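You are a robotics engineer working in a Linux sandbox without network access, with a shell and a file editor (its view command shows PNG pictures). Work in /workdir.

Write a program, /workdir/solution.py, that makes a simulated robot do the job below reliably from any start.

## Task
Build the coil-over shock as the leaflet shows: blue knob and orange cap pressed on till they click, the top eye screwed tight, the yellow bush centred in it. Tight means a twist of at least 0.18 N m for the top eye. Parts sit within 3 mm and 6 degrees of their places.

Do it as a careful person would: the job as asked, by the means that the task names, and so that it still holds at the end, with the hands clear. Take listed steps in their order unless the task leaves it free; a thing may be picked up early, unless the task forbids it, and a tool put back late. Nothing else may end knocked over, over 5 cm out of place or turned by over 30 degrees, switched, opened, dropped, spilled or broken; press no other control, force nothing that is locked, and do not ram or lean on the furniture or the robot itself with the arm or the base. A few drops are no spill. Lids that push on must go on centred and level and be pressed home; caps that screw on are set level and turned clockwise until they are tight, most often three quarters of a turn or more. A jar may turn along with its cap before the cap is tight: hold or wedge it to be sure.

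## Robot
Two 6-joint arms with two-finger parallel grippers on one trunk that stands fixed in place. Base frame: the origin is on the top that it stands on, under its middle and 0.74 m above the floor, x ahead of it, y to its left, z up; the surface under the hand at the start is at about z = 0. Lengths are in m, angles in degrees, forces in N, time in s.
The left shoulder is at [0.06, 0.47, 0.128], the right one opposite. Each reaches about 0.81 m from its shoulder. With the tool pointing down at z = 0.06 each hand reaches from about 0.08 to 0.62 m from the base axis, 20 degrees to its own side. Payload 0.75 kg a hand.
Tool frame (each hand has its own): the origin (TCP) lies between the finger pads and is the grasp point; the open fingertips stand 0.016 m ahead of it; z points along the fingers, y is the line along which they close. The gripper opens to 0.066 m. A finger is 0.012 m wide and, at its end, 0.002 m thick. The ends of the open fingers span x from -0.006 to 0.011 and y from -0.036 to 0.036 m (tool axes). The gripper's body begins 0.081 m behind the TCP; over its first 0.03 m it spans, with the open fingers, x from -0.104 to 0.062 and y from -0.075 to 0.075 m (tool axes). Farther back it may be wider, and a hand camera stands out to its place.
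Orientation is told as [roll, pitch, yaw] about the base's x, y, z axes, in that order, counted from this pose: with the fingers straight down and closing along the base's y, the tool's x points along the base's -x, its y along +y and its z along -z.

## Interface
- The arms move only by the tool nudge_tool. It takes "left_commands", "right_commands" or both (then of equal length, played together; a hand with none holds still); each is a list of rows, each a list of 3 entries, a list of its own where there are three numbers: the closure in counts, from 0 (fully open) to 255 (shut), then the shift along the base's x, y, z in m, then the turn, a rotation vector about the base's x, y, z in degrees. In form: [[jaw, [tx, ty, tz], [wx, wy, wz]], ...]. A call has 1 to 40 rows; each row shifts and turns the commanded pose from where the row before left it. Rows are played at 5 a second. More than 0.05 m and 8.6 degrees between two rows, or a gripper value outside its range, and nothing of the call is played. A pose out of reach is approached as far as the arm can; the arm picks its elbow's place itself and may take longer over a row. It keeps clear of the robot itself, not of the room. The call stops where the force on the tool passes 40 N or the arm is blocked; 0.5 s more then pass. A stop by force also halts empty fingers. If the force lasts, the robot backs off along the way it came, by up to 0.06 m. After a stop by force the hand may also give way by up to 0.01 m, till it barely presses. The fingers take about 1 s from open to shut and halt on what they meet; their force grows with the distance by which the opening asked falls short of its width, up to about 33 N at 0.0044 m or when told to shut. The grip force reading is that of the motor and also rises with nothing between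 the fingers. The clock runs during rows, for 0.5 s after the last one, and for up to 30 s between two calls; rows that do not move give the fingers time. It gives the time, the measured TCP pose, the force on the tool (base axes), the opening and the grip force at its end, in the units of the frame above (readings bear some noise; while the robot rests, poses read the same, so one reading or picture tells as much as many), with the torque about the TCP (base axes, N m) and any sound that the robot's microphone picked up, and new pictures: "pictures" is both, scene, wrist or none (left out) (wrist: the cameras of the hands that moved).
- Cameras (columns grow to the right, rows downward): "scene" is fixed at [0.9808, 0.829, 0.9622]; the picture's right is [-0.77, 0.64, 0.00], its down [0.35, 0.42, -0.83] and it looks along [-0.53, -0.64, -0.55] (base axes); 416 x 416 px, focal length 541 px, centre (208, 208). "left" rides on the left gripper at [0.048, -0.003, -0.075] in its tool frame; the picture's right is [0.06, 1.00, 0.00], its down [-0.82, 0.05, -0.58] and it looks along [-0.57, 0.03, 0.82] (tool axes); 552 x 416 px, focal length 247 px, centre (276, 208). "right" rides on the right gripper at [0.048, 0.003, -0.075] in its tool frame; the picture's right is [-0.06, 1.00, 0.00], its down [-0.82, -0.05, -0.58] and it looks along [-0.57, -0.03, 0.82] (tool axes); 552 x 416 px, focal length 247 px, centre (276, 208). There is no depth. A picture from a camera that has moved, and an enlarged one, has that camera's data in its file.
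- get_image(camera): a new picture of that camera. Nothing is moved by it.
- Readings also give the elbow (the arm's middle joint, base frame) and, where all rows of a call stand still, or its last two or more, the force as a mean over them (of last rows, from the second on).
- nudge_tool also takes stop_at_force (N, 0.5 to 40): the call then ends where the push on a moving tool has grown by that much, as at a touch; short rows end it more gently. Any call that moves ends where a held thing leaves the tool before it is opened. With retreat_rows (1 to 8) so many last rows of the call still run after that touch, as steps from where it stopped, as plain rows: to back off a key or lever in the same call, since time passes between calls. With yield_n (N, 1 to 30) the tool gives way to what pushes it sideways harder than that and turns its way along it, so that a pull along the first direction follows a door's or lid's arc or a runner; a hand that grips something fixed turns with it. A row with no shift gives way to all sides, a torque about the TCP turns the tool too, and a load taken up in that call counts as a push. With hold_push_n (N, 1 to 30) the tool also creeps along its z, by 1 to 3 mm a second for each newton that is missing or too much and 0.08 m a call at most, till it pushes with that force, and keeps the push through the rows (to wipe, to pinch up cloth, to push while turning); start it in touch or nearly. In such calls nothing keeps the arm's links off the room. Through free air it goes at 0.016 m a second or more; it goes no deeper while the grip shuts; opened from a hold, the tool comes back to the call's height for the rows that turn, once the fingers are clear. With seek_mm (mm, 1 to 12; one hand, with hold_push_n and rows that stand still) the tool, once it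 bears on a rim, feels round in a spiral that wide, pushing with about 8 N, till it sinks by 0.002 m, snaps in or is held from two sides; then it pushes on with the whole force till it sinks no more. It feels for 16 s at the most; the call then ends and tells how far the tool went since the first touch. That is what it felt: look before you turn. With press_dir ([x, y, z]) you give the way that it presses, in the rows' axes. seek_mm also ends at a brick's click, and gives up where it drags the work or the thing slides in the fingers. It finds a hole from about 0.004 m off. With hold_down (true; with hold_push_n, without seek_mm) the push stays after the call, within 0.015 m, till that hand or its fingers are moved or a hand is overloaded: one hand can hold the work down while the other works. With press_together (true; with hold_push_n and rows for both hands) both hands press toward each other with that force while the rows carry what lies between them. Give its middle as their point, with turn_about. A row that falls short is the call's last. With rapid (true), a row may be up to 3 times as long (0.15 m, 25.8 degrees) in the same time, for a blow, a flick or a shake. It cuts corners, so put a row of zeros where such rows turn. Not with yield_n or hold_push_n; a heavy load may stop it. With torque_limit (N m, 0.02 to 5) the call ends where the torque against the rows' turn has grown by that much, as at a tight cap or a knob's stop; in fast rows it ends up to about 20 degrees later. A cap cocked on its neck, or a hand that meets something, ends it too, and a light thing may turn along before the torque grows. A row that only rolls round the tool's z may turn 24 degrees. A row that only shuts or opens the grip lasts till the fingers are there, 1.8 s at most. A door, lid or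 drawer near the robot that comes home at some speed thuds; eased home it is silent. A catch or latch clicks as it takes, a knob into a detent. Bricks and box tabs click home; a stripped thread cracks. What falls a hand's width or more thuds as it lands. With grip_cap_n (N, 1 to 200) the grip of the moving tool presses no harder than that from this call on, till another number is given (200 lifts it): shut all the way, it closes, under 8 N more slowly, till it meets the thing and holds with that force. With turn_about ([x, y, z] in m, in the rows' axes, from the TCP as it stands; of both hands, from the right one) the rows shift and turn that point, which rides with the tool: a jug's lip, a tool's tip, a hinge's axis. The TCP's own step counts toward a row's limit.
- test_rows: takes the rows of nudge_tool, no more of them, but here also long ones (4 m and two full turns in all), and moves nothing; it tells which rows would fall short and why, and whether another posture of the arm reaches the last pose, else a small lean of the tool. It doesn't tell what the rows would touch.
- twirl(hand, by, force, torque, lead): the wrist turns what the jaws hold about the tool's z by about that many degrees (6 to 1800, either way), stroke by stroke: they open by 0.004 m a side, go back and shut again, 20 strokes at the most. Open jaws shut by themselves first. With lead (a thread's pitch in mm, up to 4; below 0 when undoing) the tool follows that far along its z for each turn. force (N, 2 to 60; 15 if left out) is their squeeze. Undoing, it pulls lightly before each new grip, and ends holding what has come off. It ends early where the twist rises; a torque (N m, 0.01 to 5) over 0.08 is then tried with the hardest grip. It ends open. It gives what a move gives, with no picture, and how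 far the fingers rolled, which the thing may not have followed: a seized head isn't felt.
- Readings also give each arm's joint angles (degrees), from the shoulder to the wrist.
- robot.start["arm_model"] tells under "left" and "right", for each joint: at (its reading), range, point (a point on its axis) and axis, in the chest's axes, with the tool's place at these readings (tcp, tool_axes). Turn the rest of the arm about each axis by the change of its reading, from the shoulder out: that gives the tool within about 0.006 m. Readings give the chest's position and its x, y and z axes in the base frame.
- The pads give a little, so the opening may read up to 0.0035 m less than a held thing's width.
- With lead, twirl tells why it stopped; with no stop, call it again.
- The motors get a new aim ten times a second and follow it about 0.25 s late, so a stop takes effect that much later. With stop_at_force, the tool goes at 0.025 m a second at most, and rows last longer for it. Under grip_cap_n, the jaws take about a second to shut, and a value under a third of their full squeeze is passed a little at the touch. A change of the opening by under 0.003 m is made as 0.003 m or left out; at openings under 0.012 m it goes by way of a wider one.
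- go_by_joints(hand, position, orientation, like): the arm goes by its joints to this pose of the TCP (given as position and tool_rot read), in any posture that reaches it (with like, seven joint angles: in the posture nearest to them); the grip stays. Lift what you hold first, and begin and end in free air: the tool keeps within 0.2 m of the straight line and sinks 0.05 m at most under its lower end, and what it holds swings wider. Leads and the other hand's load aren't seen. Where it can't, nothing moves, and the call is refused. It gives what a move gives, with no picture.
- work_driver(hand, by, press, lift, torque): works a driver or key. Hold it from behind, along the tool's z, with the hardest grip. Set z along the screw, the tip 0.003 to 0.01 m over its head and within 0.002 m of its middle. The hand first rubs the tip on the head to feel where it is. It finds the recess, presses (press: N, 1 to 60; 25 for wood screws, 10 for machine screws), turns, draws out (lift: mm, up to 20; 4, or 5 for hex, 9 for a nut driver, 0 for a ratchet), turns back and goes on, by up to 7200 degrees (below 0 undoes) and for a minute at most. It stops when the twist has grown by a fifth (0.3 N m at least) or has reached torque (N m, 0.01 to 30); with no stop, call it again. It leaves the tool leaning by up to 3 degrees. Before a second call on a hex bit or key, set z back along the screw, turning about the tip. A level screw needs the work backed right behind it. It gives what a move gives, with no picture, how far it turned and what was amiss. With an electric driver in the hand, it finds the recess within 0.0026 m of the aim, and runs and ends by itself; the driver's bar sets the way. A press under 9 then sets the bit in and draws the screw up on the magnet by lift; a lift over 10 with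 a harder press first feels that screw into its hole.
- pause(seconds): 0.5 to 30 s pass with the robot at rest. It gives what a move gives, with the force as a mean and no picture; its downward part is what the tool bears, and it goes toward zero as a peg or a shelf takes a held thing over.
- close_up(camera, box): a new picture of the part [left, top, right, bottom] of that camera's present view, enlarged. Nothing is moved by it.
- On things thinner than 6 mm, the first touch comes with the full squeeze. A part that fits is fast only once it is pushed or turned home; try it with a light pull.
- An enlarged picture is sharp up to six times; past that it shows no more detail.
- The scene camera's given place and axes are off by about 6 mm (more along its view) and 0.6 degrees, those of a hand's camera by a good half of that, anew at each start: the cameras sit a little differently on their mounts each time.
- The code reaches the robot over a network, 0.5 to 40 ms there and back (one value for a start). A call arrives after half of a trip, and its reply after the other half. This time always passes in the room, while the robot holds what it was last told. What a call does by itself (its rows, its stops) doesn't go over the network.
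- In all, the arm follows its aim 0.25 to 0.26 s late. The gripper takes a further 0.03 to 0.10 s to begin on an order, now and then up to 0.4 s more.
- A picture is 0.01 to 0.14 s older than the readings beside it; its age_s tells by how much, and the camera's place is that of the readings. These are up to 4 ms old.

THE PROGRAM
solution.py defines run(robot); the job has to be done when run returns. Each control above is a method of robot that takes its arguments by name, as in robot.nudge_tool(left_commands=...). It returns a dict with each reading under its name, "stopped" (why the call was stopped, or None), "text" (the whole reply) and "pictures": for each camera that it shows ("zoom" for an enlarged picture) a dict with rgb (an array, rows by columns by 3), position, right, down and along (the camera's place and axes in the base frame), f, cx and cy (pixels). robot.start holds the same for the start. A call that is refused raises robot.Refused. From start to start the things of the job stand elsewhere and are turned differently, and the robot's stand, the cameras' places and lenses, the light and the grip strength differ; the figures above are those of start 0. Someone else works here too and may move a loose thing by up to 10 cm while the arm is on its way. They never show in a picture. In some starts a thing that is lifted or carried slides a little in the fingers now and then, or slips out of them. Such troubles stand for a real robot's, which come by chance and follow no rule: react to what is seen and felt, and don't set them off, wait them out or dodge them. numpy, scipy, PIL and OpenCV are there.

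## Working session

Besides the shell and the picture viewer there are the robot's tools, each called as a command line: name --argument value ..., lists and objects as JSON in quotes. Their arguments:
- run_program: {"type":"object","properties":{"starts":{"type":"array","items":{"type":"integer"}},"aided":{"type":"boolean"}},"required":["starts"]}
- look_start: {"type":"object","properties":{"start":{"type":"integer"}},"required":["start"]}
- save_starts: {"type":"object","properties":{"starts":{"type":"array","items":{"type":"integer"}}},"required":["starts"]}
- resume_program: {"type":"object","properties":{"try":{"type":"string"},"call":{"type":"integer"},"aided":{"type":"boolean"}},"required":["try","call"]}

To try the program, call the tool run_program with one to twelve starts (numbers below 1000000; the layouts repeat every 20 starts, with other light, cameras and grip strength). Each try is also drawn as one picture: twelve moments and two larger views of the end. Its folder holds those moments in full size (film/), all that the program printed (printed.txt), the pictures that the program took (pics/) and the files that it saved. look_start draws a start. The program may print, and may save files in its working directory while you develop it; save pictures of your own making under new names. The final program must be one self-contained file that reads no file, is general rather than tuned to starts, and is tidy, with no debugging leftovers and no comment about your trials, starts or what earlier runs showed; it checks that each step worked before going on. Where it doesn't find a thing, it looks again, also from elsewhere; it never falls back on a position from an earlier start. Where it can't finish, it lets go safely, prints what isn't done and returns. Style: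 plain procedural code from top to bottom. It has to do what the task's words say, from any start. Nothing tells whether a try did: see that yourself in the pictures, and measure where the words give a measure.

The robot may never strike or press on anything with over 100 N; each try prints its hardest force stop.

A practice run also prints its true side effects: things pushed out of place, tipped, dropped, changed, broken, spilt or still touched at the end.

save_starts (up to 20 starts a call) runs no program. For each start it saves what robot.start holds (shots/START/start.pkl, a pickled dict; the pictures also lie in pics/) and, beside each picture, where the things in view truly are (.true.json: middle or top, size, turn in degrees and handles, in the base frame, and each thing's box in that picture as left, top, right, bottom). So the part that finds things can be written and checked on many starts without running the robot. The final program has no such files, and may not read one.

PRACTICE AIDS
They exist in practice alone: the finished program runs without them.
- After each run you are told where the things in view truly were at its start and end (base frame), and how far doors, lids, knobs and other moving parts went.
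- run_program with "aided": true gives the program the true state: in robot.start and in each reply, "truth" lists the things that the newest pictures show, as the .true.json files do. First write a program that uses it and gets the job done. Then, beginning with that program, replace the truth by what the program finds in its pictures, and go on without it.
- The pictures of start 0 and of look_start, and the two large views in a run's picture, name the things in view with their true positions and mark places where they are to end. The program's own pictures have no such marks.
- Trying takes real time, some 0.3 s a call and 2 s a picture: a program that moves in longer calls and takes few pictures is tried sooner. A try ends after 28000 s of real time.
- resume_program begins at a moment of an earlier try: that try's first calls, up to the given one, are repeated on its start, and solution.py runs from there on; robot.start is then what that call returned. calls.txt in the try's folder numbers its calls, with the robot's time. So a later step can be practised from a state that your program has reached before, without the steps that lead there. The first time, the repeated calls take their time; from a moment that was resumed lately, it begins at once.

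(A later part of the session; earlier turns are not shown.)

```bash
cd /workdir && cat src/p1*.py src/p2*.py
```

```text
# ---------------------------------------------------------------------------------------------
# Shapes
# ---------------------------------------------------------------------------------------------

def lathe(profile, colour='', T=np.eye(4)):
    """A body of revolution, from the corners r, z, r, z, ... of its section."""
    return dict(profile=np.reshape(profile, (-1, 2)) * MM, T=T, colour=colour)


def block(corners, colour=''):
    """A convex body."""
    corners = np.asarray(corners) * MM
    hull = ConvexHull(corners)
    lines = [corners[np.intersect1d(hull.simplices[i], hull.simplices[j])]
             for i, others in enumerate(hull.neighbors) for j in others
             if j > i and hull.equations[i, :3] @ hull.equations[j, :3] < 0.999]
    return dict(planes=hull.equations, lines=lines, colour=colour)


def tube(inner, outer, height, colour=''):
    return lathe([inner, 0, outer, 0, outer, height, inner, height], colour)


def coil(radius, wire, turns, levels, colour):
    """A spring whose wire passes the given heights after the given numbers of turns."""
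    t = np.linspace(0, turns[-1], int(turns[-1] * 2 * np.pi * radius / wire * 1.5))
    path = np.c_[radius * np.cos(2 * np.pi * t), radius * np.sin(2 * np.pi * t),
                 np.interp(t, turns, levels)]
    return dict(wire=path * MM, radius=wire * MM, colour=colour)


TABLE_TOP = 2 * MM
ROD_TIP = 258.3 * MM
BODY_TOP = 172.7 * MM
STEM_TOP = 131.5 * MM
RESERVOIR = np.array([85, 0, 0]) * MM
PLATE_MIDDLE, PLATE = np.array([[48, 0, 0], [95, 55, 10.4]]) * MM
BOLTS = grid([-36, 132], [-44, 44], [0]) * MM
SIDEWAYS = rot([np.pi / 2, 0, 0])
EYE_MIDDLE = np.array([0, 0, 31]) * MM

JIG = [
    lathe([0, 52.3, 21, 52.3, 21, 82.6, 0, 82.6]),
    lathe([0, 82.6, 16.5, 82.6, 16.5, 165.4, 0, 165.4], 'dark'),
    lathe([0, 165.4, 14.1, 165.4, 14.1, 169.1, 11, 172.7, 5.9, 172.7, 5.9, 241.6, 4.8, 242.5,
           4.8, 257.2, 4, 258.3, 0, 258.3]),
    lathe([0, 52.2, 17.9, 52.2, 17.9, 118.2, 15, 122.3, 0, 122.3], 'gold', pose(place=RESERVOIR)),
    lathe([0, 122.3, 3.5, 122.3, 3.5, 131.5, 0, 131.5], '', pose(place=RESERVOIR)),
    block(grid([-46.9, 142.9], [-55, 55], [2, 10.4]), 'dark'),
    block(grid([-18.2, 18.2], [-23, -11.4], [12.8, 48.1]), 'blue'),
    block(grid([-18.2, 18.2], [11.4, 23], [12.8, 48.1]), 'blue'),
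] + [lathe([0, 12.4, 7.7, 12.4, 7.7, 13.4, 0, 13.4], 'gold', pose(place=p)) for p in BOLTS]

SHAPE = {
    'knob': [lathe([3.7, 0, 12, 0, 12, 13, 9.7, 15, 0, 15, 0, 9, 3.7, 9], 'blue')],
    'ring': [lathe([18.8, 0, 27.9, 0, 27.9, 11.3, 27.3, 12, 18.8, 12, 17.3, 10.5, 17.3, 1.5],
                   'gold')],
    'seat': [lathe([17.6, 0, 27.3, 0, 27.3, 4, 20.4, 4, 18.8, 9, 17.6, 9], 'pale')],
    'helper': [coil(23, 2.37, [0, 0.85, 2.65, 3.5], [2.3, 5.3, 22.6, 25.6], 'blue')],
    'coupler': [lathe([17.7, 0, 18.8, 0, 20.4, 5, 27.5, 5.5, 27.5, 12.5, 20.4, 13, 18.8, 18,
                       17.7, 18], 'dark')],
    'cap': [lathe([14.3, 0, 16.9, 0, 16.9, 11.4, 16.3, 12, 7.2, 12, 6.4, 11.3, 6.4, 8, 14.3, 8],
                  'orange')],
    'packer': [lathe([6.4, 0, 15.5, 0, 15.5, 4.4, 15, 5, 7.2, 5, 6.4, 4.2], 'green')],
    'cone': [lathe([6.3, 0, 15.3, 0, 15.3, 14.4, 12.3, 15.4, 9.9, 30, 6.3, 30], 'gold')],
    'spring': [coil(24, 3, [0, 0.85, 6.15, 7], [3, 7, 95, 99], 'red')],
    'perch': [lathe([6.3, 0, 18.8, 0, 20.4, 5, 27.5, 5.5, 27.5, 12.3, 26.8, 13, 7.2, 13, 6.3, 12],
                    'pale')],
    'eye': [lathe([10.6, -10, 16, -10, 16, 10, 10.6, 10], 'dark', pose(SIDEWAYS, EYE_MIDDLE)),
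            lathe([0, 0, 11, 0, 11, 16.5, 0, 16.5], 'dark')],
    'bush': [lathe([4.5, -16, 8.4, -16, 10, -13.5, 10, 13.5, 8.4, 16, 4.5, 16], 'gold',
                   pose(SIDEWAYS, [0, 0, 10 * MM]))],
}

# A peg fills the foot of the seat's bore.
PEGGED = dict(seat=[lathe([0, 0, 27.3, 0, 27.3, 4, 20.4, 4, 18.8, 9, 17.6, 9, 17.6, 5, 0, 5], 'pale')])

# Parts that aren't round: a round stand-in to search with, and the yaws in which they can stand.
STAND_IN = {'helper': ([tube(21, 25, 26, 'blue')], np.arange(0, 360, 60) * DEG),
            'spring': ([tube(21, 26, 100, 'red')], np.arange(0, 360, 45) * DEG),
            'eye': ([tube(0, 13, 45, 'dark')], np.arange(0, 180, 30) * DEG),
            'bush': ([tube(0, 13, 17, 'gold')], np.arange(0, 180, 30) * DEG)}

# Parts that are alike at both ends.
REVERSIBLE = ('ring', 'helper', 'coupler', 'packer', 'spring', 'bush')

# For each part, in the leaflet's order: the arm that mounts it and the tilt of the fingers. Then,
# in millimetres: its radius and height, its width in the grip, the height of the fingertips above
# its foot, and the radius of the peg on which it is kept; and the levels of its foot where its way
# gets narrow, where it rests unforced, and when it is home.
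PARTS = {name: dict(arm=arm, tilt=tilt * DEG, **dict(zip(
    ('radius', 'height', 'width', 'low', 'peg', 'ledge', 'rest', 'level'), np.array(sizes) * MM)))
    for name, arm, tilt, *sizes in [
        ('knob', 'far', 30, 12, 15, 24, 4, 0, 131.5, 123.5, 122.6),
        ('ring', 'near', 50, 28, 12, 55.8, 3, 0, 165.5, 82.6, 82.6),
        ('seat', 'far', 45, 27.5, 9, 55, -2.5, 20, 165.5, 94.6, 94.6),
        ('helper', 'near', 45, 26, 28, 52, 10, 0, 165.5, 98.6, 98.6),
        ('coupler', 'far', 45, 27.5, 18, 55, 5.5, 0, 165.5, 121.6, 121.6),
        ('cap', 'far', 35, 17, 12, 34, 3, 0, 252.3, 166, 165.4),
        ('packer', 'far', 35, 15.5, 5, 31, -2, 9, 258.3, 177.4, 177.4),
        ('cone', 'near', 35, 15.5, 30, 31, 4, 0, 258.3, 182.4, 182.4),
        ('spring', 'near', 30, 27.5, 102, 55, 78, 0, 180, 134.6, 134.6),
        ('perch', 'near', 25, 27.5, 13, 55, 5.5, 0, 258.3, 231.6, 231.6),
        ('eye', 'far', 35, 17, 47, 32, 26, 9, 258.3, 249.2, 244.6),
        ('bush', 'far', 25, 19, 20, 20, 6.5, 14, 8.5, -16, -16)]}

# Where the pegs stand on their board, and the board's half sizes.
PEGS = dict(seat=np.array([-50, 30, 22]) * MM, packer=np.array([-50, -46, 22]) * MM,
            eye=np.array([50, 45, 22]) * MM, bush=np.array([50, -35, 22]) * MM)
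BOARD = np.array([100, 75, 12]) * MM

# The bush goes on end first: this end stands for its foot.
LEADING_END = {name: pose() for name in PARTS} | dict(bush=pose(SIDEWAYS, [0, 16 * MM, 10 * MM]))

FINGERTIP = np.array([[-1, 0, 15.5], [11, 0, 15.5]]) * MM
FINGER_LINES = np.array([[[10.3, 0, 14.5], [-0.3, 0, 14.8]], [[-0.7, 0, 13.5], [-7.3, 0, -24]],
                         [[10.3, 0, 13], [16.5, 11.8, -16.3]], [[9.4, 0, -21.5], [13.8, 0, -37.8]]])
FINGER_SOLIDS = [
    block(np.r_[grid([-1.5, 11.5], [-0.3, 2], [15.5]), grid([-15, 23], [-0.3, 24], [-45]),
                grid([-15, 23], [-0.3, 24], [-70])]),
    block(np.r_[grid([20, 29], [-0.3, 34], [-46]), grid([20, 36], [-0.3, 34], [-57, -70])]),
]
MIRROR = np.diag([1.0, -1, 1, 1])


def middle_of(name, T):
    return apply(T, UP * PARTS[name]['height'] / 2)


def turned_over(name, T):
    return T @ pose(ry(np.pi), UP * PARTS[name]['height'])


def lowest(name, T):
    """The height of a part's lowest point."""
    heights = []
    for body in SHAPE[name]:
        if 'wire' in body:
            heights += [*apply(T, body['wire'])[:, 2] - body['radius']]
        else:
            own = T @ body['T']
            heights += [*own[2, 3] + body['profile'] @ [-np.sin(lean(own)), own[2, 2]]]
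    return min(heights)


def stand_in(name):
    return STAND_IN.get(name, (SHAPE[name], [0]))


def lies(name):
    """The poses in which a part can come to rest with its middle above the origin."""
    found = [pose()]
    if name not in ('seat', 'perch', 'bush'):
        radius = stand_in(name)[0][0]['profile'][:, 0].max()
        side = pose(ry(np.pi / 2), [-PARTS[name]['height'] / 2, 0, radius])
        found += [pose(rz(yaw)) @ side for yaw in np.arange(8) * np.pi / 8]
    return found + [turned_over(name, T) for T in found if name not in REVERSIBLE]


def shape_at(name, T):
    """A loose part's shape as it shows: on its peg, or with its lower end in the table's mat."""
    if name in PEGGED and T[2, 2] == 1 and T[2, 3] == PEGS[name][2]:
        return PEGGED[name]
    shape = [dict(body) for body in SHAPE[name]]
    for body in shape:
        if 'profile' in body and abs((T @ body['T'])[2, 2]) > 0.99:
            hidden = np.maximum(TABLE_TOP - T[2, 3] - T[2, 2] * body['profile'][:, 1], 0)
            body['profile'] = body['profile'] + np.outer(hidden, [0, T[2, 2]])
    return shape


def finger_outline(width):
    """The fingers' sharp edges, in the tool frame."""
    lines = FINGER_LINES * MM + [0, width / 2, 0]
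    return [dict(lines=np.r_[lines, lines * [1, -1, 1]], colour='')]
# ---------------------------------------------------------------------------------------------
# Fitting shapes to pictures
# ---------------------------------------------------------------------------------------------

HUES = dict(gold=(37, 11, 0.3, 0.5), blue=(-135, 20, 0.25, 0.45), red=(0, 11, 0.35, 0.55),
            orange=(15, 9, 0.3, 0.45), green=(130, 30, 0.2, 0.35))


def project(view, points):
    """Pixels and depths of points."""
    local = apply(inv(view['T']), points)
    depth = local[..., 2]
    return view['centre'] + view['f'] * local[..., :2] / np.maximum(depth, 1e-4)[..., None], depth


def in_picture(view, points, margin=3):
    uv, depth = project(view, points)
    size = np.array(view['rgb'].shape[1::-1]) - 1
    return (depth > 0.02) & (uv > margin).all(-1) & (uv < size - margin).all(-1)


def sample(image, uv):
    where = np.clip(uv, -9, 9999).astype(np.float32).reshape(len(uv), -1, 2)
    values = cv2.remap(image, where[..., 0], where[..., 1], cv2.INTER_LINEAR,
                       borderMode=cv2.BORDER_REPLICATE)
    return values.reshape(uv.shape[:-1] + image.shape[2:])


def table_colour(view):
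    """The table's colour in this picture, which serves as its white."""
    points = grid(np.linspace(0, 0.33, 23), np.linspace(-0.4, 0.4, 55), [0])
    seen = sample(view['rgb'], project(view, points)[0])[in_picture(view, points)]
    red, green, blue = seen.T
    seen = seen[(green > 1.02 * red) & (blue < 1.25 * green) & (green > 70)]
    if len(seen) < 20:
        return view['white']
    return np.median(seen[seen[:, 1] >= np.percentile(seen[:, 1], 30)], 0)


def layer(view, name):
    """A map made from the picture: edge directions, or how well each pixel has a colour."""
    if name in view['layers']:
        return view['layers'][name]
    if name == 'soft':
        out = cv2.GaussianBlur(view['rgb'], (0, 0), 0.7)
    elif name == 'fine':
        level = np.log(cv2.GaussianBlur(view['rgb'], (0, 0), 1.2) + 40)
        gx, gy = cv2.Sobel(level, -1, 1, 0) / 8, cv2.Sobel(level, -1, 0, 1) / 8
        out = np.dstack([(gx * gx - gy * gy).sum(2), (2 * gx * gy).sum(2)])
        out = out / (norm(out)[..., None] + 0.025 ** 2)
    elif name == 'coarse':
        out = 1.5 * cv2.GaussianBlur(layer(view, 'fine'), (0, 0), 3)
    elif name == 'hsv':
        even = (layer(view, 'soft') + 6) / (view['white'] + 6)
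        r, g, b = np.moveaxis(even, 2, 0)
        value = even.max(2)
        out = np.dstack([np.arctan2(3 ** 0.5 * (g - b), 2 * r - g - b) / DEG,
                         (value - even.min(2)) / np.maximum(value, 0.25), value])
    else:
        hue, saturation, value = np.moveaxis(layer(view, 'hsv'), 2, 0)
        if name in HUES:
            middle, half, dull, full = HUES[name]
            out = ramp(abs(wrap(hue - middle, 360)), half + 8, half) * ramp(saturation, dull, full)
        elif name == 'dark':
            out = ramp(value, 0.7, 0.45) * ramp(saturation, 0.55, 0.4)
        else:
            out = ramp(value, 0.5, 0.65) * ramp(saturation, 0.25, 0.15)
    view['layers'][name] = out.astype(np.float32)
    return view['layers'][name]


def cast_lathe(body, eye, rays):
    o, d = apply(inv(body['T']), eye), rays @ body['T'][:3, :3]
    (r0, z0), (r1, z1) = body['profile'].T, np.roll(body['profile'], -1, 0).T
    flat = abs(z1 - z0) < 1e-6
    slope = (r1 - r0) / np.where(flat, 1, z1 - z0)
    radius, growth = r0 + slope * (o[2] - z0), slope * d[:, 2:]
    a = (d[:, :2] ** 2).sum(1, keepdims=True) - growth ** 2
    b = (d[:, :2] @ o[:2])[:, None] - radius * growth
    root = np.sqrt(b * b - a * (o[:2] @ o[:2] - radius ** 2))
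    t = (z0 - o[2]) / d[:, 2:]
    r = np.hypot(o[0] + t * d[:, :1], o[1] + t * d[:, 1:2])
    hits = [np.where(flat & (t > 0) & ((r - r0) * (r - r1) <= 0), t, np.inf)]
    for t in ((-b - root) / a, (-b + root) / a):
        z = o[2] + t * d[:, 2:]
        hit = ~flat & (t > 0) & ((z - z0) * (z - z1) <= 0) & (r0 + r1 > 0)
        hits.append(np.where(hit, t, np.inf))
    return np.hstack(hits).min(1)


def cast_block(body, eye, rays):
    slope = rays @ body['planes'][:, :3].T
    t = -(body['planes'] @ np.r_[eye, 1]) / slope
    enter, leave = np.where(slope < 0, t, 0).max(1), np.where(slope > 0, t, np.inf).min(1)
    return np.where(enter < leave, enter, np.inf)


def cast_wire(body, eye, rays):
    beads = body['wire'] - eye
    along = rays @ beads.T
    inside = body['radius'] ** 2 - ((beads ** 2).sum(1) - along ** 2)
    return np.where(inside > 0, along - np.sqrt(inside), np.inf).min(1)


def cast(shape, eye, rays):
    """How far unit rays go till they meet a shape."""
    reach = np.full(len(rays), np.inf)
    with np.errstate(all='ignore'):
        for body in shape:
            for kind, caster in (('profile', cast_lathe), ('planes', cast_block),
                                 ('wire', cast_wire)):
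                if kind in body:
                    reach = np.minimum(reach, caster(body, eye, rays))
    return reach


def along_line(a, b, step):
    """Rows of point and direction."""
    count = max(1, int(norm(b - a) / step))
    points = a + np.outer((np.arange(count) + 0.5) / count, b - a)
    return np.c_[points, np.tile(unit(b - a), (count, 1))]


def body_edges(body, eye, step):
    """Points and directions on a body's rims and on its outline as seen from the eye."""
    if 'lines' in body:
        return np.vstack([along_line(a, b, step) for a, b in body['lines']])
    if 'wire' in body:
        every = max(1, round(step / norm(body['wire'][1] - body['wire'][0])))
        points, runs = body['wire'][::every], unit(np.gradient(body['wire'], axis=0))[::every]
        aside = unit(np.cross(points - eye, runs)) * body['radius']
        return np.r_[np.c_[points + aside, runs], np.c_[points - aside, runs]]
    o = apply(inv(body['T']), eye)
    rows = []
    for (r0, z0), (r1, z1) in zip(body['profile'], np.roll(body['profile'], -1, 0)):
        if r0 > 0:
            count = max(8, int(2 * np.pi * r0 / step))
            a = heading(o) + (np.arange(count) + 0.5) * 2 * np.pi / count
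            c, s = np.cos(a), np.sin(a)
            rows.append(np.c_[r0 * c, r0 * s, z0 + 0 * a, -s, c, 0 * a])
        if abs(z1 - z0) > step / 2 and r0 + r1 > 0:
            cosine = (r0 + (r1 - r0) / (z1 - z0) * (o[2] - z0)) / max(norm(o[:2]), 1e-6)
            for side in (1, -1) if abs(cosine) < 1 else ():
                R = rz(heading(o) + side * np.arccos(cosine))
                rows.append(along_line(R @ [r0, 0, z0], R @ [r1, 0, z1], step))
    rows = np.vstack(rows)
    return np.c_[apply(body['T'], rows[:, :3]), rows[:, 3:] @ body['T'][:3, :3].T]


def unhidden(view, points):
    """Which points lie in the picture with nothing known in front of them."""
    seen = in_picture(view, points)
    eye = view['T'][:3, 3]
    for shape, T in view['screens']:
        rays = points[seen] - eye
        seen[seen] = cast(shape, apply(inv(T), eye), unit(rays) @ T[:3, :3]) > norm(rays) - MM
    return seen


def visible_edges(view, shape, T, spacing=4.0):
    """The edges of a shape that the view should show, every few pixels, in the shape's frame."""
    eye = apply(inv(T), view['T'][:3, 3])
    step = spacing * max(norm(eye - [0, 0, np.clip(eye[2], 0, 0.1)]), 0.06) / view['f']
    found = [body_edges(body, eye, step) for body in shape]
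    colour = np.repeat([body['colour'] for body in shape], [len(rows) for rows in found])
    points, runs = np.hsplit(np.vstack(found), 2)
    rays = points - eye
    across = np.cross(unit(rays), runs)
    keep = np.flatnonzero(unhidden(view, apply(T, points)) & (norm(across) > 0.15))
    across = unit(across)
    sides = np.array([cast(shape, eye, unit(rays[keep] + s * across[keep])) - norm(rays[keep])
                      for s in (0.2 * MM, -0.2 * MM)])
    across[keep] *= np.where(sides[1] > sides[0], -1, 1)[:, None]
    outline = (sides > 0.1).sum(0) == 1
    chosen = sides.max(0) > -MM
    if outline.any():
        uv = project(view, apply(T, points[keep]))[0]
        chosen &= outline | (norm(uv[:, None] - uv[outline]).min(1) > 0.7 * spacing)
    keep = keep[chosen]
    return dict(points=points[keep], runs=runs[keep], across=across[keep],
                outline=outline[chosen], colour=colour[keep])


def picture_edges(view, edges, T):
    """Pixels and outward normals of edges, and how they move along these with the pose."""
    points = apply(T, edges['points'])
    uv, depth = project(view, points)
    run, out = [project(view, apply(T, edges['points'] + 0.1 * MM * edges[key]))[0] - uv
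                for key in ('runs', 'across')]
    normals = unit(run[:, ::-1] * [-1, 1])
    normals *= np.sign((out * normals).sum(1))[:, None]
    slope = np.c_[normals * view['f'], -(normals * (uv - view['centre'])).sum(1)] / depth[:, None]
    slope = slope @ view['T'][:3, :3].T
    return uv, normals, np.c_[slope, np.cross(points - T[:3, 3], slope)]


def support(view, edges, normals, uv, level):
    """How well each of several sets of pixels lies on edges of the right direction and colour."""
    nx, ny = normals.T
    score = np.maximum((sample(layer(view, level), uv) * np.c_[nx ** 2 - ny ** 2, 2 * nx * ny])
                       .sum(-1), 0)
    for colour in set(edges['colour'][edges['outline']]) - {''}:
        k = edges['outline'] & (edges['colour'] == colour)
        out = (4 if level == 'coarse' else 2) * normals[k]
        tint = layer(view, colour)
        score[:, k] += 0.7 * sample(tint, uv[:, k] - out) - 0.5 * sample(tint, uv[:, k] + out)
    weights = 1.0 + edges['outline']
    return score @ weights / weights.sum()


def nearby_steps(view, uv, normals, reach=6):
    """Offsets and strengths of the colour steps along each normal."""
    offsets = np.arange(-reach - 2, reach + 3.0)
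    line = uv[:, None] + offsets[:, None] * normals[:, None]
    aside = 1.5 * normals[:, None, ::-1] * [1, -1]
    colours = sum(sample(layer(view, 'soft'), line + k * aside) for k in (-1, 0, 1)) / 3
    rise = norm(colours[:, 2:] - colours[:, :-2])
    a, b, c = rise[:, :-2], rise[:, 1:-1], rise[:, 2:]
    contrast = (b / (colours[:, 2:-2].mean(2) + 40)) ** 2
    peak = np.clip(0.5 * (a - c) / np.minimum(a - 2 * b + c, -1e-6), -0.5, 0.5)
    return offsets[2:-2] + peak, np.where((b > a) & (b >= c), contrast / (contrast + 0.01), 0)


def best_peaks(scores, count):
    scores = scores.astype(np.float32)
    peaks = np.argwhere(scores == cv2.dilate(scores, np.ones((5, 5))))
    return tuple(peaks[np.argsort(-scores[tuple(peaks.T)])[:count]].T)


def rough_fits(view, shape, T0, cov, count):
    """Likely poses within the spread: slide the shape over the picture, then sample around."""
    edges = visible_edges(view, shape, T0, 6.0)
    if len(edges['points']) < 10:
        return []
    some = RNG.permutation(len(edges['points']))[:160]
    edges = {key: values[some] for key, values in edges.items()}
    uv, normals, J = picture_edges(view, edges, T0)
    prior = np.linalg.inv(cov)
    reach = np.clip(3 * np.percentile((J @ cov * J).sum(1), 80) ** 0.5, 4, 120)
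    steps = np.arange(-reach, reach + 1, max(2, reach / 25))
    slides = np.stack(np.meshgrid(steps, steps), -1)
    changes = slides @ np.linalg.solve(J.T @ J + 100 * prior, J.T @ normals).T
    scores = support(view, edges, normals, uv + slides.reshape(-1, 1, 2), 'coarse')
    scores = scores.reshape(slides.shape[:2]) - 0.004 * (changes @ prior * changes).sum(-1)
    arms = edges['points'] @ T0[:3, :3].T
    found = []
    for mean in changes[best_peaks(scores, count)]:
        scatter = np.linalg.inv(prior + J.T @ J / len(J) / 100)
        for level in 3 * ['coarse'] + 4 * ['fine']:
            tried = np.r_[[mean], mean + RNG.normal(size=(300, 6)) @ np.linalg.cholesky(scatter).T]
            points = arms @ rot(-tried[:, 3:]) + (T0[:3, 3] + tried[:, :3])[:, None]
            score = support(view, edges, normals, project(view, points)[0], level)
            best = tried[np.argsort(0.004 * (tried @ prior * tried).sum(1) - score)[:20]]
            mean, scatter = (best[0] + best.mean(0)) / 2, 0.25 * scatter + 0.75 * np.cov(best.T)
        found.append(nudged(T0, mean))
    return found


def fine_fit(view, shape, T, T0, cov):
    """Draw the shape's edges onto the nearest colour steps."""
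    prior = np.linalg.inv(cov)
    for widths in ((2, 1.7, 1.4, 1.2, 1.2), (1.2, 1, 0.8, 0.8, 0.8, 0.8)):
        edges = visible_edges(view, shape, T)
        if len(edges['points']) < 10:
            return None
        uv, normals, J = picture_edges(view, edges, T)
        offsets, strength = nearby_steps(view, uv, normals)
        weights = 1.0 + edges['outline']
        back, change = gap(T0, T), np.zeros(6)
        for width in widths:
            pull = strength * np.exp(-0.5 * ((offsets - (J @ change)[:, None]) / width) ** 2)
            trust = weights / (pull.sum(1) + 0.15) / (12.5 * width ** 2)
            info = J.T * (trust * pull.sum(1)) @ J
            change = np.linalg.solve(info + prior,
                                     J.T @ (trust * (pull * offsets).sum(1)) + prior @ back)
        T = nudged(T, change)
    hits = (strength * np.exp(-0.5 * (offsets - (J @ change)[:, None]) ** 2)).max(1)
    score = hits @ weights / weights.sum()
    surprise = (change - back) @ prior @ (change - back)
    uv = project(view, apply(T, edges['points']))[0]
    rank = score + 0.5 * support(view, edges, normals, uv[None], 'fine')[0] - 0.005 * surprise
    inside = (uv - 2 * normals)[edges['outline'] & (edges['colour'] != '')]
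    tint = sample(layer(view, shape[0]['colour']), inside).mean() if len(inside) else 0
    return dict(T=T, info=info, score=score, rank=rank, surprise=surprise, count=len(hits), tint=tint)


def best_of(fits):
    return max((f for f in fits if f), key=lambda f: f['rank'], default=None)


def fit(view, shape, T0, cov, tries=2):
    """The pose of a shape that is expected at T0 with this covariance, or None."""
    starts = [T0] + (rough_fits(view, shape, T0, cov, tries) if tries else [])
    return best_of(fine_fit(view, shape, T, T0, cov) for T in starts)
```

```bash
cd /workdir && cat src/p0*.py src/p3*.py src/p4*.py
```

```text
"""Build the coil-over shock on its jig, in the order of the leaflet.

The jig and the parts are found by fitting their shapes to the edges in the pictures. Each such
fit also corrects a model of the arms, whose readings are some millimetres and degrees off.
Poses are 4 x 4 matrices in the base frame; shapes are given in millimetres.
"""
import cv2
import numpy as np
from scipy.sparse.csgraph import dijkstra
from scipy.spatial import ConvexHull
from scipy.spatial.transform import Rotation

MM = 0.001
DEG = np.pi / 180
UP = np.array([0.0, 0.0, 1.0])
RNG = np.random.default_rng(0)


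# ---------------------------------------------------------------------------------------------
# Geometry
# ---------------------------------------------------------------------------------------------

def norm(v):
    return np.linalg.norm(v, axis=-1)


def unit(v):
    return v / (norm(v)[..., None] + 1e-12)


def ramp(x, low, high):
    return np.clip((x - low) / (high - low), 0, 1)


def wrap(angle, period=2 * np.pi):
    return (angle + period / 2) % period - period / 2


def grid(xs, ys, zs):
    return np.stack(np.meshgrid(xs, ys, zs, indexing='ij'), -1).reshape(-1, 3).astype(float)


def rot(vector):
    return Rotation.from_rotvec(vector).as_matrix()


def rotvec(R):
    return Rotation.from_matrix(R).as_rotvec()


def ry(angle):
    c, s = np.cos(angle), np.sin(angle)
    return np.array([[c, 0, s], [0, 1.0, 0], [-s, 0, c]])


def rz(angle):
    c, s = np.cos(angle), np.sin(angle)
    return np.array([[c, -s, 0], [s, c, 0], [0, 0, 1.0]])


def heading(v):
    return np.arctan2(v[1], v[0])


def pose(R=np.eye(3), place=(0, 0, 0)):
    T = np.eye(4)
    T[:3, :3], T[:3, 3] = R, place
    return T


def inv(T):
    return pose(T[:3, :3].T, -T[:3, :3].T @ T[:3, 3])


def apply(T, points):
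    return np.asarray(points) @ T[:3, :3].T + T[:3, 3]


def shifted(T, shift):
    return pose(T[:3, :3], T[:3, 3] + shift)


def nudged(T, change):
    """T after a shift and a turn about its own origin, both in base axes."""
    return pose(rot(change[3:]) @ T[:3, :3], T[:3, 3] + change[:3])


def gap(T, T0):
    """The change that takes T0 to T."""
    return np.r_[T[:3, 3] - T0[:3, 3], rotvec(T[:3, :3] @ T0[:3, :3].T)]


def lean(T):
    """The angle between a pose's z axis and the vertical."""
    return np.arccos(np.clip(T[2, 2], -1, 1))


def spread(mm, degrees):
    """Covariance of a pose from the standard deviations of its shift and turn."""
    return np.diag(np.r_[np.ones(3) * mm * MM, np.ones(3) * degrees * DEG] ** 2)
# ---------------------------------------------------------------------------------------------
# The arms' geometry and its errors
# ---------------------------------------------------------------------------------------------

HANDS = ('left', 'right')
SHOULDER = dict(left=np.array([0.06, 0.47, 0.128]), right=np.array([0.06, -0.47, 0.128]))
JOINT_SIGN = dict(left=np.array([-1, 1, 1, -1, 1, -1]), right=np.ones(6))
UPPER_ARM, FOREARM, WRIST_TO_TCP = np.array([0.06, 0, 0.3]), 0.3, 0.1997
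JOINT_LOW = np.array([-170, -95, 16, -150, -100, -165]) * DEG
JOINT_HIGH = np.array([170, 66, 168, 150, 123, 165]) * DEG
STIFFNESS = np.array([150, 270, 350, 100, 150, 40])
TOOL_AT_ZERO = np.diag([-1.0, 1, -1])

# The errors that are estimated: for each arm its joints' zeros, its base's shift and lean, the
# give of elbow and wrist, and the camera's mount; then the scene camera, the jig's place, and
# how the part that is held sits in the fingers.
ARM_ERRORS = np.r_[np.array([1, 0.5, 1, 3, 1.5, 2.5]) * DEG, np.array([4, 4, 2]) * MM,
                   0.4 * DEG, 0.4 * DEG, 0.6 * DEG, 0.2 * DEG, 3 * [3.5 * MM], 3 * [0.3 * DEG]]
ERRORS = np.r_[ARM_ERRORS, ARM_ERRORS, 3 * [7 * MM], 3 * [0.6 * DEG], 0.015, 0.015, 3 * DEG,
               np.zeros(6)]
SLOT = dict(left=slice(0, 19), right=slice(19, 38), scene=slice(38, 44), jig=slice(44, 47),
            grip=slice(47, 53))


def chain(hand, q):
    """The tool's nominal pose, and a point on each joint's axis and that axis."""
    waist = rz(q[0])
    upper = waist @ ry(q[1])
    fore = upper @ ry(q[2])
    wrist = fore @ rz(q[3]) @ ry(q[4])
    shoulder = SHOULDER[hand]
    elbow = shoulder + upper @ UPPER_ARM
    centre = elbow + FOREARM * fore[:, 2]
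    T = pose(wrist @ rz(q[5]), centre + WRIST_TO_TCP * wrist[:, 2])
    axes = np.array([UP, upper[:, 1], fore[:, 1], fore[:, 2], wrist[:, 1], wrist[:, 2]])
    return T, np.array([shoulder, shoulder, elbow, centre, centre, centre]), axes


def jacobian(hand, q):
    T, points, axes = chain(hand, q)
    return np.r_[np.cross(axes, T[:3, 3] - points).T, axes.T]


def levers(q):
    """How far the upper arm, the forearm and the hand each reach out sideways."""
    pitch = q[1] + q[2]
    hand = np.sin(pitch) * np.cos(q[4]) + np.cos(pitch) * np.sin(q[4]) * np.cos(q[3])
    return np.array([(ry(q[1]) @ UPPER_ARM)[0], FOREARM * np.sin(pitch), WRIST_TO_TCP * hand])


def base_error(hand, x):
    errors = x[SLOT[hand]]
    R = rot(np.r_[errors[9:11], 0])
    return pose(R, SHOULDER[hand] + errors[6:9] - R @ SHOULDER[hand])


def tool_pose(hand, q, x):
    """The tool's true pose at these joint readings, given the errors x."""
    errors = x[SLOT[hand]]
    _, fore, tool = levers(q) / [1, FOREARM, WRIST_TO_TCP]
    give = np.array([0, 0, errors[11] * (fore + 0.35 * tool - 1.1), 0, errors[12] * tool, 0])
    return base_error(hand, x) @ chain(hand, q + errors[:6] + give)[0]


def jig_pose(x):
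    along, aside, yaw = x[SLOT['jig']]
    return pose(rz(yaw), [along, aside, 0])


def grip_pose(arm, x):
    """The held part's pose in the tool frame."""
    slip = x[SLOT['grip']]
    return arm['grip'] @ pose(rot(slip[3:]), slip[:3])


def converge(hand, T, q, forward, slack=8 * DEG):
    """Joints near q that bring forward(q) to T; the wrist doesn't swing for a slight turn."""
    weights = np.r_[3 * [1 / (0.1 * MM)], 3 * [1 / (0.2 * DEG)]]
    seed = q
    for _ in range(4):
        A = np.r_[jacobian(hand, q) * weights[:, None], np.eye(6) / slack]
        b = np.r_[gap(T, forward(q)) * weights, (seed - q) / slack]
        q = q + np.linalg.lstsq(A, b, rcond=None)[0]
    return q


def within_limits(q):
    return (q > JOINT_LOW).all() and (q < JOINT_HIGH).all()


def posture(hand, T, x):
    """Joint readings for a true pose, with the elbow up and the forearm little rolled, or None."""
    T = inv(base_error(hand, x)) @ T
    centre = T[:3, 3] - WRIST_TO_TCP * T[:3, 2] - SHOULDER[hand]
    out, upper, kink = norm(centre[:2]), norm(UPPER_ARM), np.arctan2(UPPER_ARM[0], UPPER_ARM[2])
    cosine = (centre @ centre - upper ** 2 - FOREARM ** 2) / (2 * upper * FOREARM)
    if abs(cosine) > 1 or out < 0.06:
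        return None
    bend = np.arccos(cosine)
    rise = np.arctan2(out, centre[2]) - np.arctan2(FOREARM * np.sin(bend), upper + FOREARM * cosine)
    R = (rz(heading(centre)) @ ry(rise + bend)).T @ T[:3, :3]
    roll = wrap(heading(R[:, 2]), np.pi) if norm(R[:2, 2]) > 0.03 else 0.0
    R = rz(roll).T @ R
    pitch = np.arctan2(R[0, 2], R[2, 2])
    q = np.array([heading(centre), rise - kink, bend + kink, roll, pitch,
                  heading((ry(pitch).T @ R)[:, 0])]) - x[SLOT[hand]][:6]
    return q if within_limits(q) else None


def camera_pose(view, x):
    """The true pose of the camera that took a picture, given the errors x."""
    camera = view['camera']
    mount = x[SLOT[camera]][-6:]
    T = view['given'] @ pose(rot(mount[3:]), mount[:3])
    if camera == 'scene':
        return T
    return tool_pose(camera, view['q'], x) @ inv(chain(camera, view['q'])[0]) @ T


def sight(w, view, shape, where, slack, tries=2):
    """Fit a shape that should lie at where(x), give or take the slack and the model's doubt."""
    x = w['x']
    view['T'] = camera_pose(view, x)
    T0, J = where(x), np.zeros((6, len(x)))
    for i in range(len(x)) if view['camera'] == 'scene' else np.r_[SLOT[view['camera']], 44:53]:
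        other = x + 1e-5 * np.eye(len(x))[i]
        J[:, i] = gap(view['T'] @ inv(camera_pose(view, other)) @ where(other), T0) / 1e-5
    cov = J @ w['doubt'] @ J.T + slack
    found = fit(view, shape, T0, cov, tries)
    return found and dict(found, expected=T0, J=J, cov=cov, local=inv(view['T']) @ found['T'])


def learn(w, view, found):
    """Correct the errors by a sighting, and give the thing's true pose."""
    prior = np.linalg.inv(found['cov'])
    gain = w['doubt'] @ found['J'].T @ prior
    w['x'] = w['x'] + gain @ gap(found['T'], found['expected'])
    w['doubt'] = w['doubt'] - gain @ (found['cov'] - np.linalg.inv(found['info'] + prior)) @ gain.T
    if view['camera'] in HANDS:
        drifting = np.r_[SLOT[view['camera']]][:11]
        w['doubt'][drifting, drifting] += (0.02 * ERRORS[drifting]) ** 2
    view['T'] = camera_pose(view, w['x'])
    return view['T'] @ found['local']
# ---------------------------------------------------------------------------------------------
# Moving the soft arms, and looking
# ---------------------------------------------------------------------------------------------

OPEN = 66 * MM


def call(w, control, **arguments):
    """Use one of the robot's controls and keep its readings."""
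    reply = getattr(w['robot'], control)(**arguments)
    take_readings(w, reply)
    note_reply(w, control, arguments, reply)
    return reply


def take_readings(w, reply):
    w['clicks'] += any(line.startswith('heard') and ('snap' in line or 'click' in line)
                       for line in reply.get('text', '').split('\n'))
    for hand in HANDS:
        if hand + '_joint angles' in reply:
            R = Rotation.from_euler('xyz', reply[hand + '_tool_rot'], degrees=True).as_matrix()
            T = pose(R @ TOOL_AT_ZERO, reply[hand + '_position'])
            q = np.delete(reply[hand + '_joint angles'], 2) * JOINT_SIGN[hand] * DEG
            w[hand]['q'] = converge(hand, T, q, lambda j: chain(hand, j)[0], 0.06 * DEG)
            w[hand]['width'] = reply[hand + '_width']
            w[hand]['force'] = np.array(reply[hand + '_ft_force'])
            w[hand]['torque'] = np.array(reply[hand + '_ft_torque'])


def tool(w, hand):
    return tool_pose(hand, w[hand]['q'], w['x'])


def azimuth_of(w, hand, near):
    """The azimuth that the tool faces, counted so that it lies near a given one."""
    return near + wrap(heading(tool(w, hand)[:3, 1]) - np.pi / 2 - near)


def joints_for(w, hand, T, near):
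    return converge(hand, T, near, lambda q: tool_pose(hand, q, w['x']))


def sag(q):
    """How far the joints hang below their command."""
    weights = np.array([[0, 0, 0], [3.3, 2.7, 0.4], [0, 1.15, 0.6], [0, 0, 0], [0, 0, 1.95],
                        [0, 0, 0]])
    return weights @ levers(q) * DEG


def friction(q):
    """How far the joints trail their command."""
    return np.array([0.12, 0.42, 0.5, 0.1, 0.25, 0.1]) * DEG + [0, 0.47 * abs(sag(q)[1]), 0, 0, 0, 0]


def between(hand, start, end, step=0.03):
    """Joint waypoints after start, up to end, close enough to each other to be rows."""
    count = 1
    while True:
        path = np.linspace(start, end, count + 1)
        poses = [chain(hand, q)[0] for q in path]
        steps = np.array([gap(a, b) for a, b in zip(poses[1:], poses)])
        worst = max(norm(steps[:, :3]).max() / step, norm(steps[:, 3:]).max() / (7 * DEG))
        if worst <= 1:
            return list(path[1:])
        count = int(count * worst) + 1


def play(w, hand, commands, **options):
    """Send joint commands as rows. False if the robot stopped short of them."""
    arm = w[hand]
    rows = []
    for command in commands:
        for q in between(hand, arm['command'], command, 0.048):
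            step = gap(chain(hand, q)[0], chain(hand, arm['command'])[0])
            rows.append([arm['jaw'], step[:3].tolist(), (step[3:] / DEG).tolist()])
            arm['command'] = q
    for first in range(0, len(rows), 40):
        reply = call(w, 'nudge_tool', **{hand + '_commands': rows[first:first + 40]}, **options)
        if "robot's body" in reply['text']:
            arm['refused'].append(arm['command'])
        if reply['stopped'] or 'out of reach' in reply['text']:
            arm['command'] = arm['q'] - sag(arm['q']) - arm['bias']
            return False
    return True


def swing(w, hand, q):
    """Go to a posture by the joints, through free air. False if that was refused or stopped."""
    arm = w[hand]
    command = q - sag(q)
    T = chain(hand, command)[0]
    angles = Rotation.from_matrix(T[:3, :3] @ TOOL_AT_ZERO).as_euler('xyz', degrees=True)
    try:
        reply = call(w, 'go_by_joints', hand=hand, position=T[:3, 3].tolist(),
                     orientation=angles.tolist(),
                     like=np.insert(command * JOINT_SIGN[hand] / DEG, 2, 0).tolist())
    except w['robot'].Refused as refusal:
        note('REFUSED', refusal, q / DEG)
        arm['refused'].append(q)
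        return False
    arm['command'], arm['bias'] = command, np.zeros(6)
    return not reply['stopped']


def follow(w, hand, path, push=np.zeros(6), **options):
    """Lead the joints along a path, ahead of their sag and friction, building up a push."""
    arm = w[hand]
    commands, way = [], np.zeros(6)
    for i, (before, q) in enumerate(zip([arm['q']] + path, path)):
        way = np.clip(way + (q - before) / (0.15 * DEG), -1, 1)
        bend = jacobian(hand, q).T @ push / STIFFNESS * (i + 1) / len(path)
        commands.append(q - sag(q) - arm['bias'] + friction(q) * way + bend)
    return play(w, hand, commands + commands[-1:], **options)


def line_to(w, hand, T, step):
    """Joint waypoints that take the tool straight to T."""
    start = tool(w, hand)
    change = gap(T, start)
    count = int(max(norm(change[:3]) / step, norm(change[3:]) / (4 * DEG))) + 1
    path = [w[hand]['q']]
    for i in range(count):
        path.append(joints_for(w, hand, nudged(start, change * (i + 1) / count), path[-1]))
    return path[1:]


def slide(w, hand, T, step=0.012, push=np.zeros(6)):
    return follow(w, hand, line_to(w, hand, T, step), push)


def settle(w, hand, T, tolerance=MM, tries=6):
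    """Bring the tool to T through free air, correcting till it is there. False if it stays off."""
    arm = w[hand]
    for _ in range(tries):
        miss = gap(T, tool(w, hand))
        if norm(miss[:3] * [1, 1, 0.7]) < tolerance and norm(miss[3:]) < 1.2 * DEG:
            break
        path = line_to(w, hand, T, 0.012)
        if not follow(w, hand, path):
            return False
        short = (arm['q'] - path[-1]) * [0.3, 0.5, 0.5, 0, 0.3, 0]
        arm['bias'] = np.clip(arm['bias'] + short, -0.8 * DEG, 0.8 * DEG)
    note('settle', _, gap(T, tool(w, hand)) * [1e3, 1e3, 1e3, 57, 57, 57], arm['bias'] / DEG)
    return norm(gap(T, tool(w, hand))[:3]) < 5 * MM


def set_jaws(w, hand, width, force=200):
    """Open or shut the fingers, the arm standing still; gives the opening reached."""
    w[hand]['jaw'] = int(np.clip(255 * (1 - width / OPEN), 0, 255))
    play(w, hand, 5 * [w[hand]['command']], grip_cap_n=force)
    return w[hand]['width']


def load_lost(arm):
    return bool(arm['held']) and arm['width'] < arm['gripped'] - 6 * MM


def look(w, camera, at=None, radius=0.05):
    """A new picture, enlarged about a point if one is given, with what is known to block it."""
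    picture = None
    if at is not None:
        whole = w['views'][camera]
        if camera in HANDS:
            given = chain(camera, w[camera]['q'])[0] @ inv(chain(camera, whole['q'])[0])
            whole = dict(whole, given=given @ whole['given'], q=w[camera]['q'])
        uv, depth = project(dict(whole, T=camera_pose(whole, w['x'])), np.asarray(at))
        size = np.array(whole['rgb'].shape[1::-1])
        half = size / 2 * np.clip(2 * radius * whole['f'] / max(depth, 0.02) / size[1], 0.17, 1)
        middle = np.clip(uv, half, size - half)
        box = np.r_[middle - half, middle + half].round().tolist()
        picture = call(w, 'close_up', camera=camera, box=box)['pictures']['zoom']
    else:
        picture = call(w, 'get_image', camera=camera)['pictures'][camera]
    return make_view(w, camera, picture, whole=at is None)


def make_view(w, camera, picture, whole=True):
    left, _, right = np.linalg.svd(np.c_[picture['right'], picture['down'], picture['along']])
    view = dict(camera=camera, given=pose(left @ right, picture['position']), f=picture['f'],
                centre=np.array([picture['cx'], picture['cy']]) - 0.5, layers={}, screens=[],
                rgb=picture['rgb'].astype(np.float32), white=w['white'][camera])
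    view['arms'] = {hand: (w[hand]['q'], w[hand]['width']) for hand in HANDS}
    if camera in HANDS:
        view['q'], view['width'] = view['arms'][camera]
    refresh(w, view)
    if whole:
        w['views'][camera] = view
        view['white'] = w['white'][camera] = table_colour(view)
    return view


def refresh(w, view, screens=()):
    """Bring a view's camera pose up to date, and note what blocks its sight."""
    view['T'], view['screens'] = camera_pose(view, w['x']), list(screens)
    for hand, (q, width) in view['arms'].items():
        if view['camera'] in (hand, 'scene'):
            T, finger = tool_pose(hand, q, w['x']), pose(place=[0, width / 2, 0])
            view['screens'] += [(FINGER_SOLIDS, T @ finger), (FINGER_SOLIDS, T @ MIRROR @ finger)]
    return view
```

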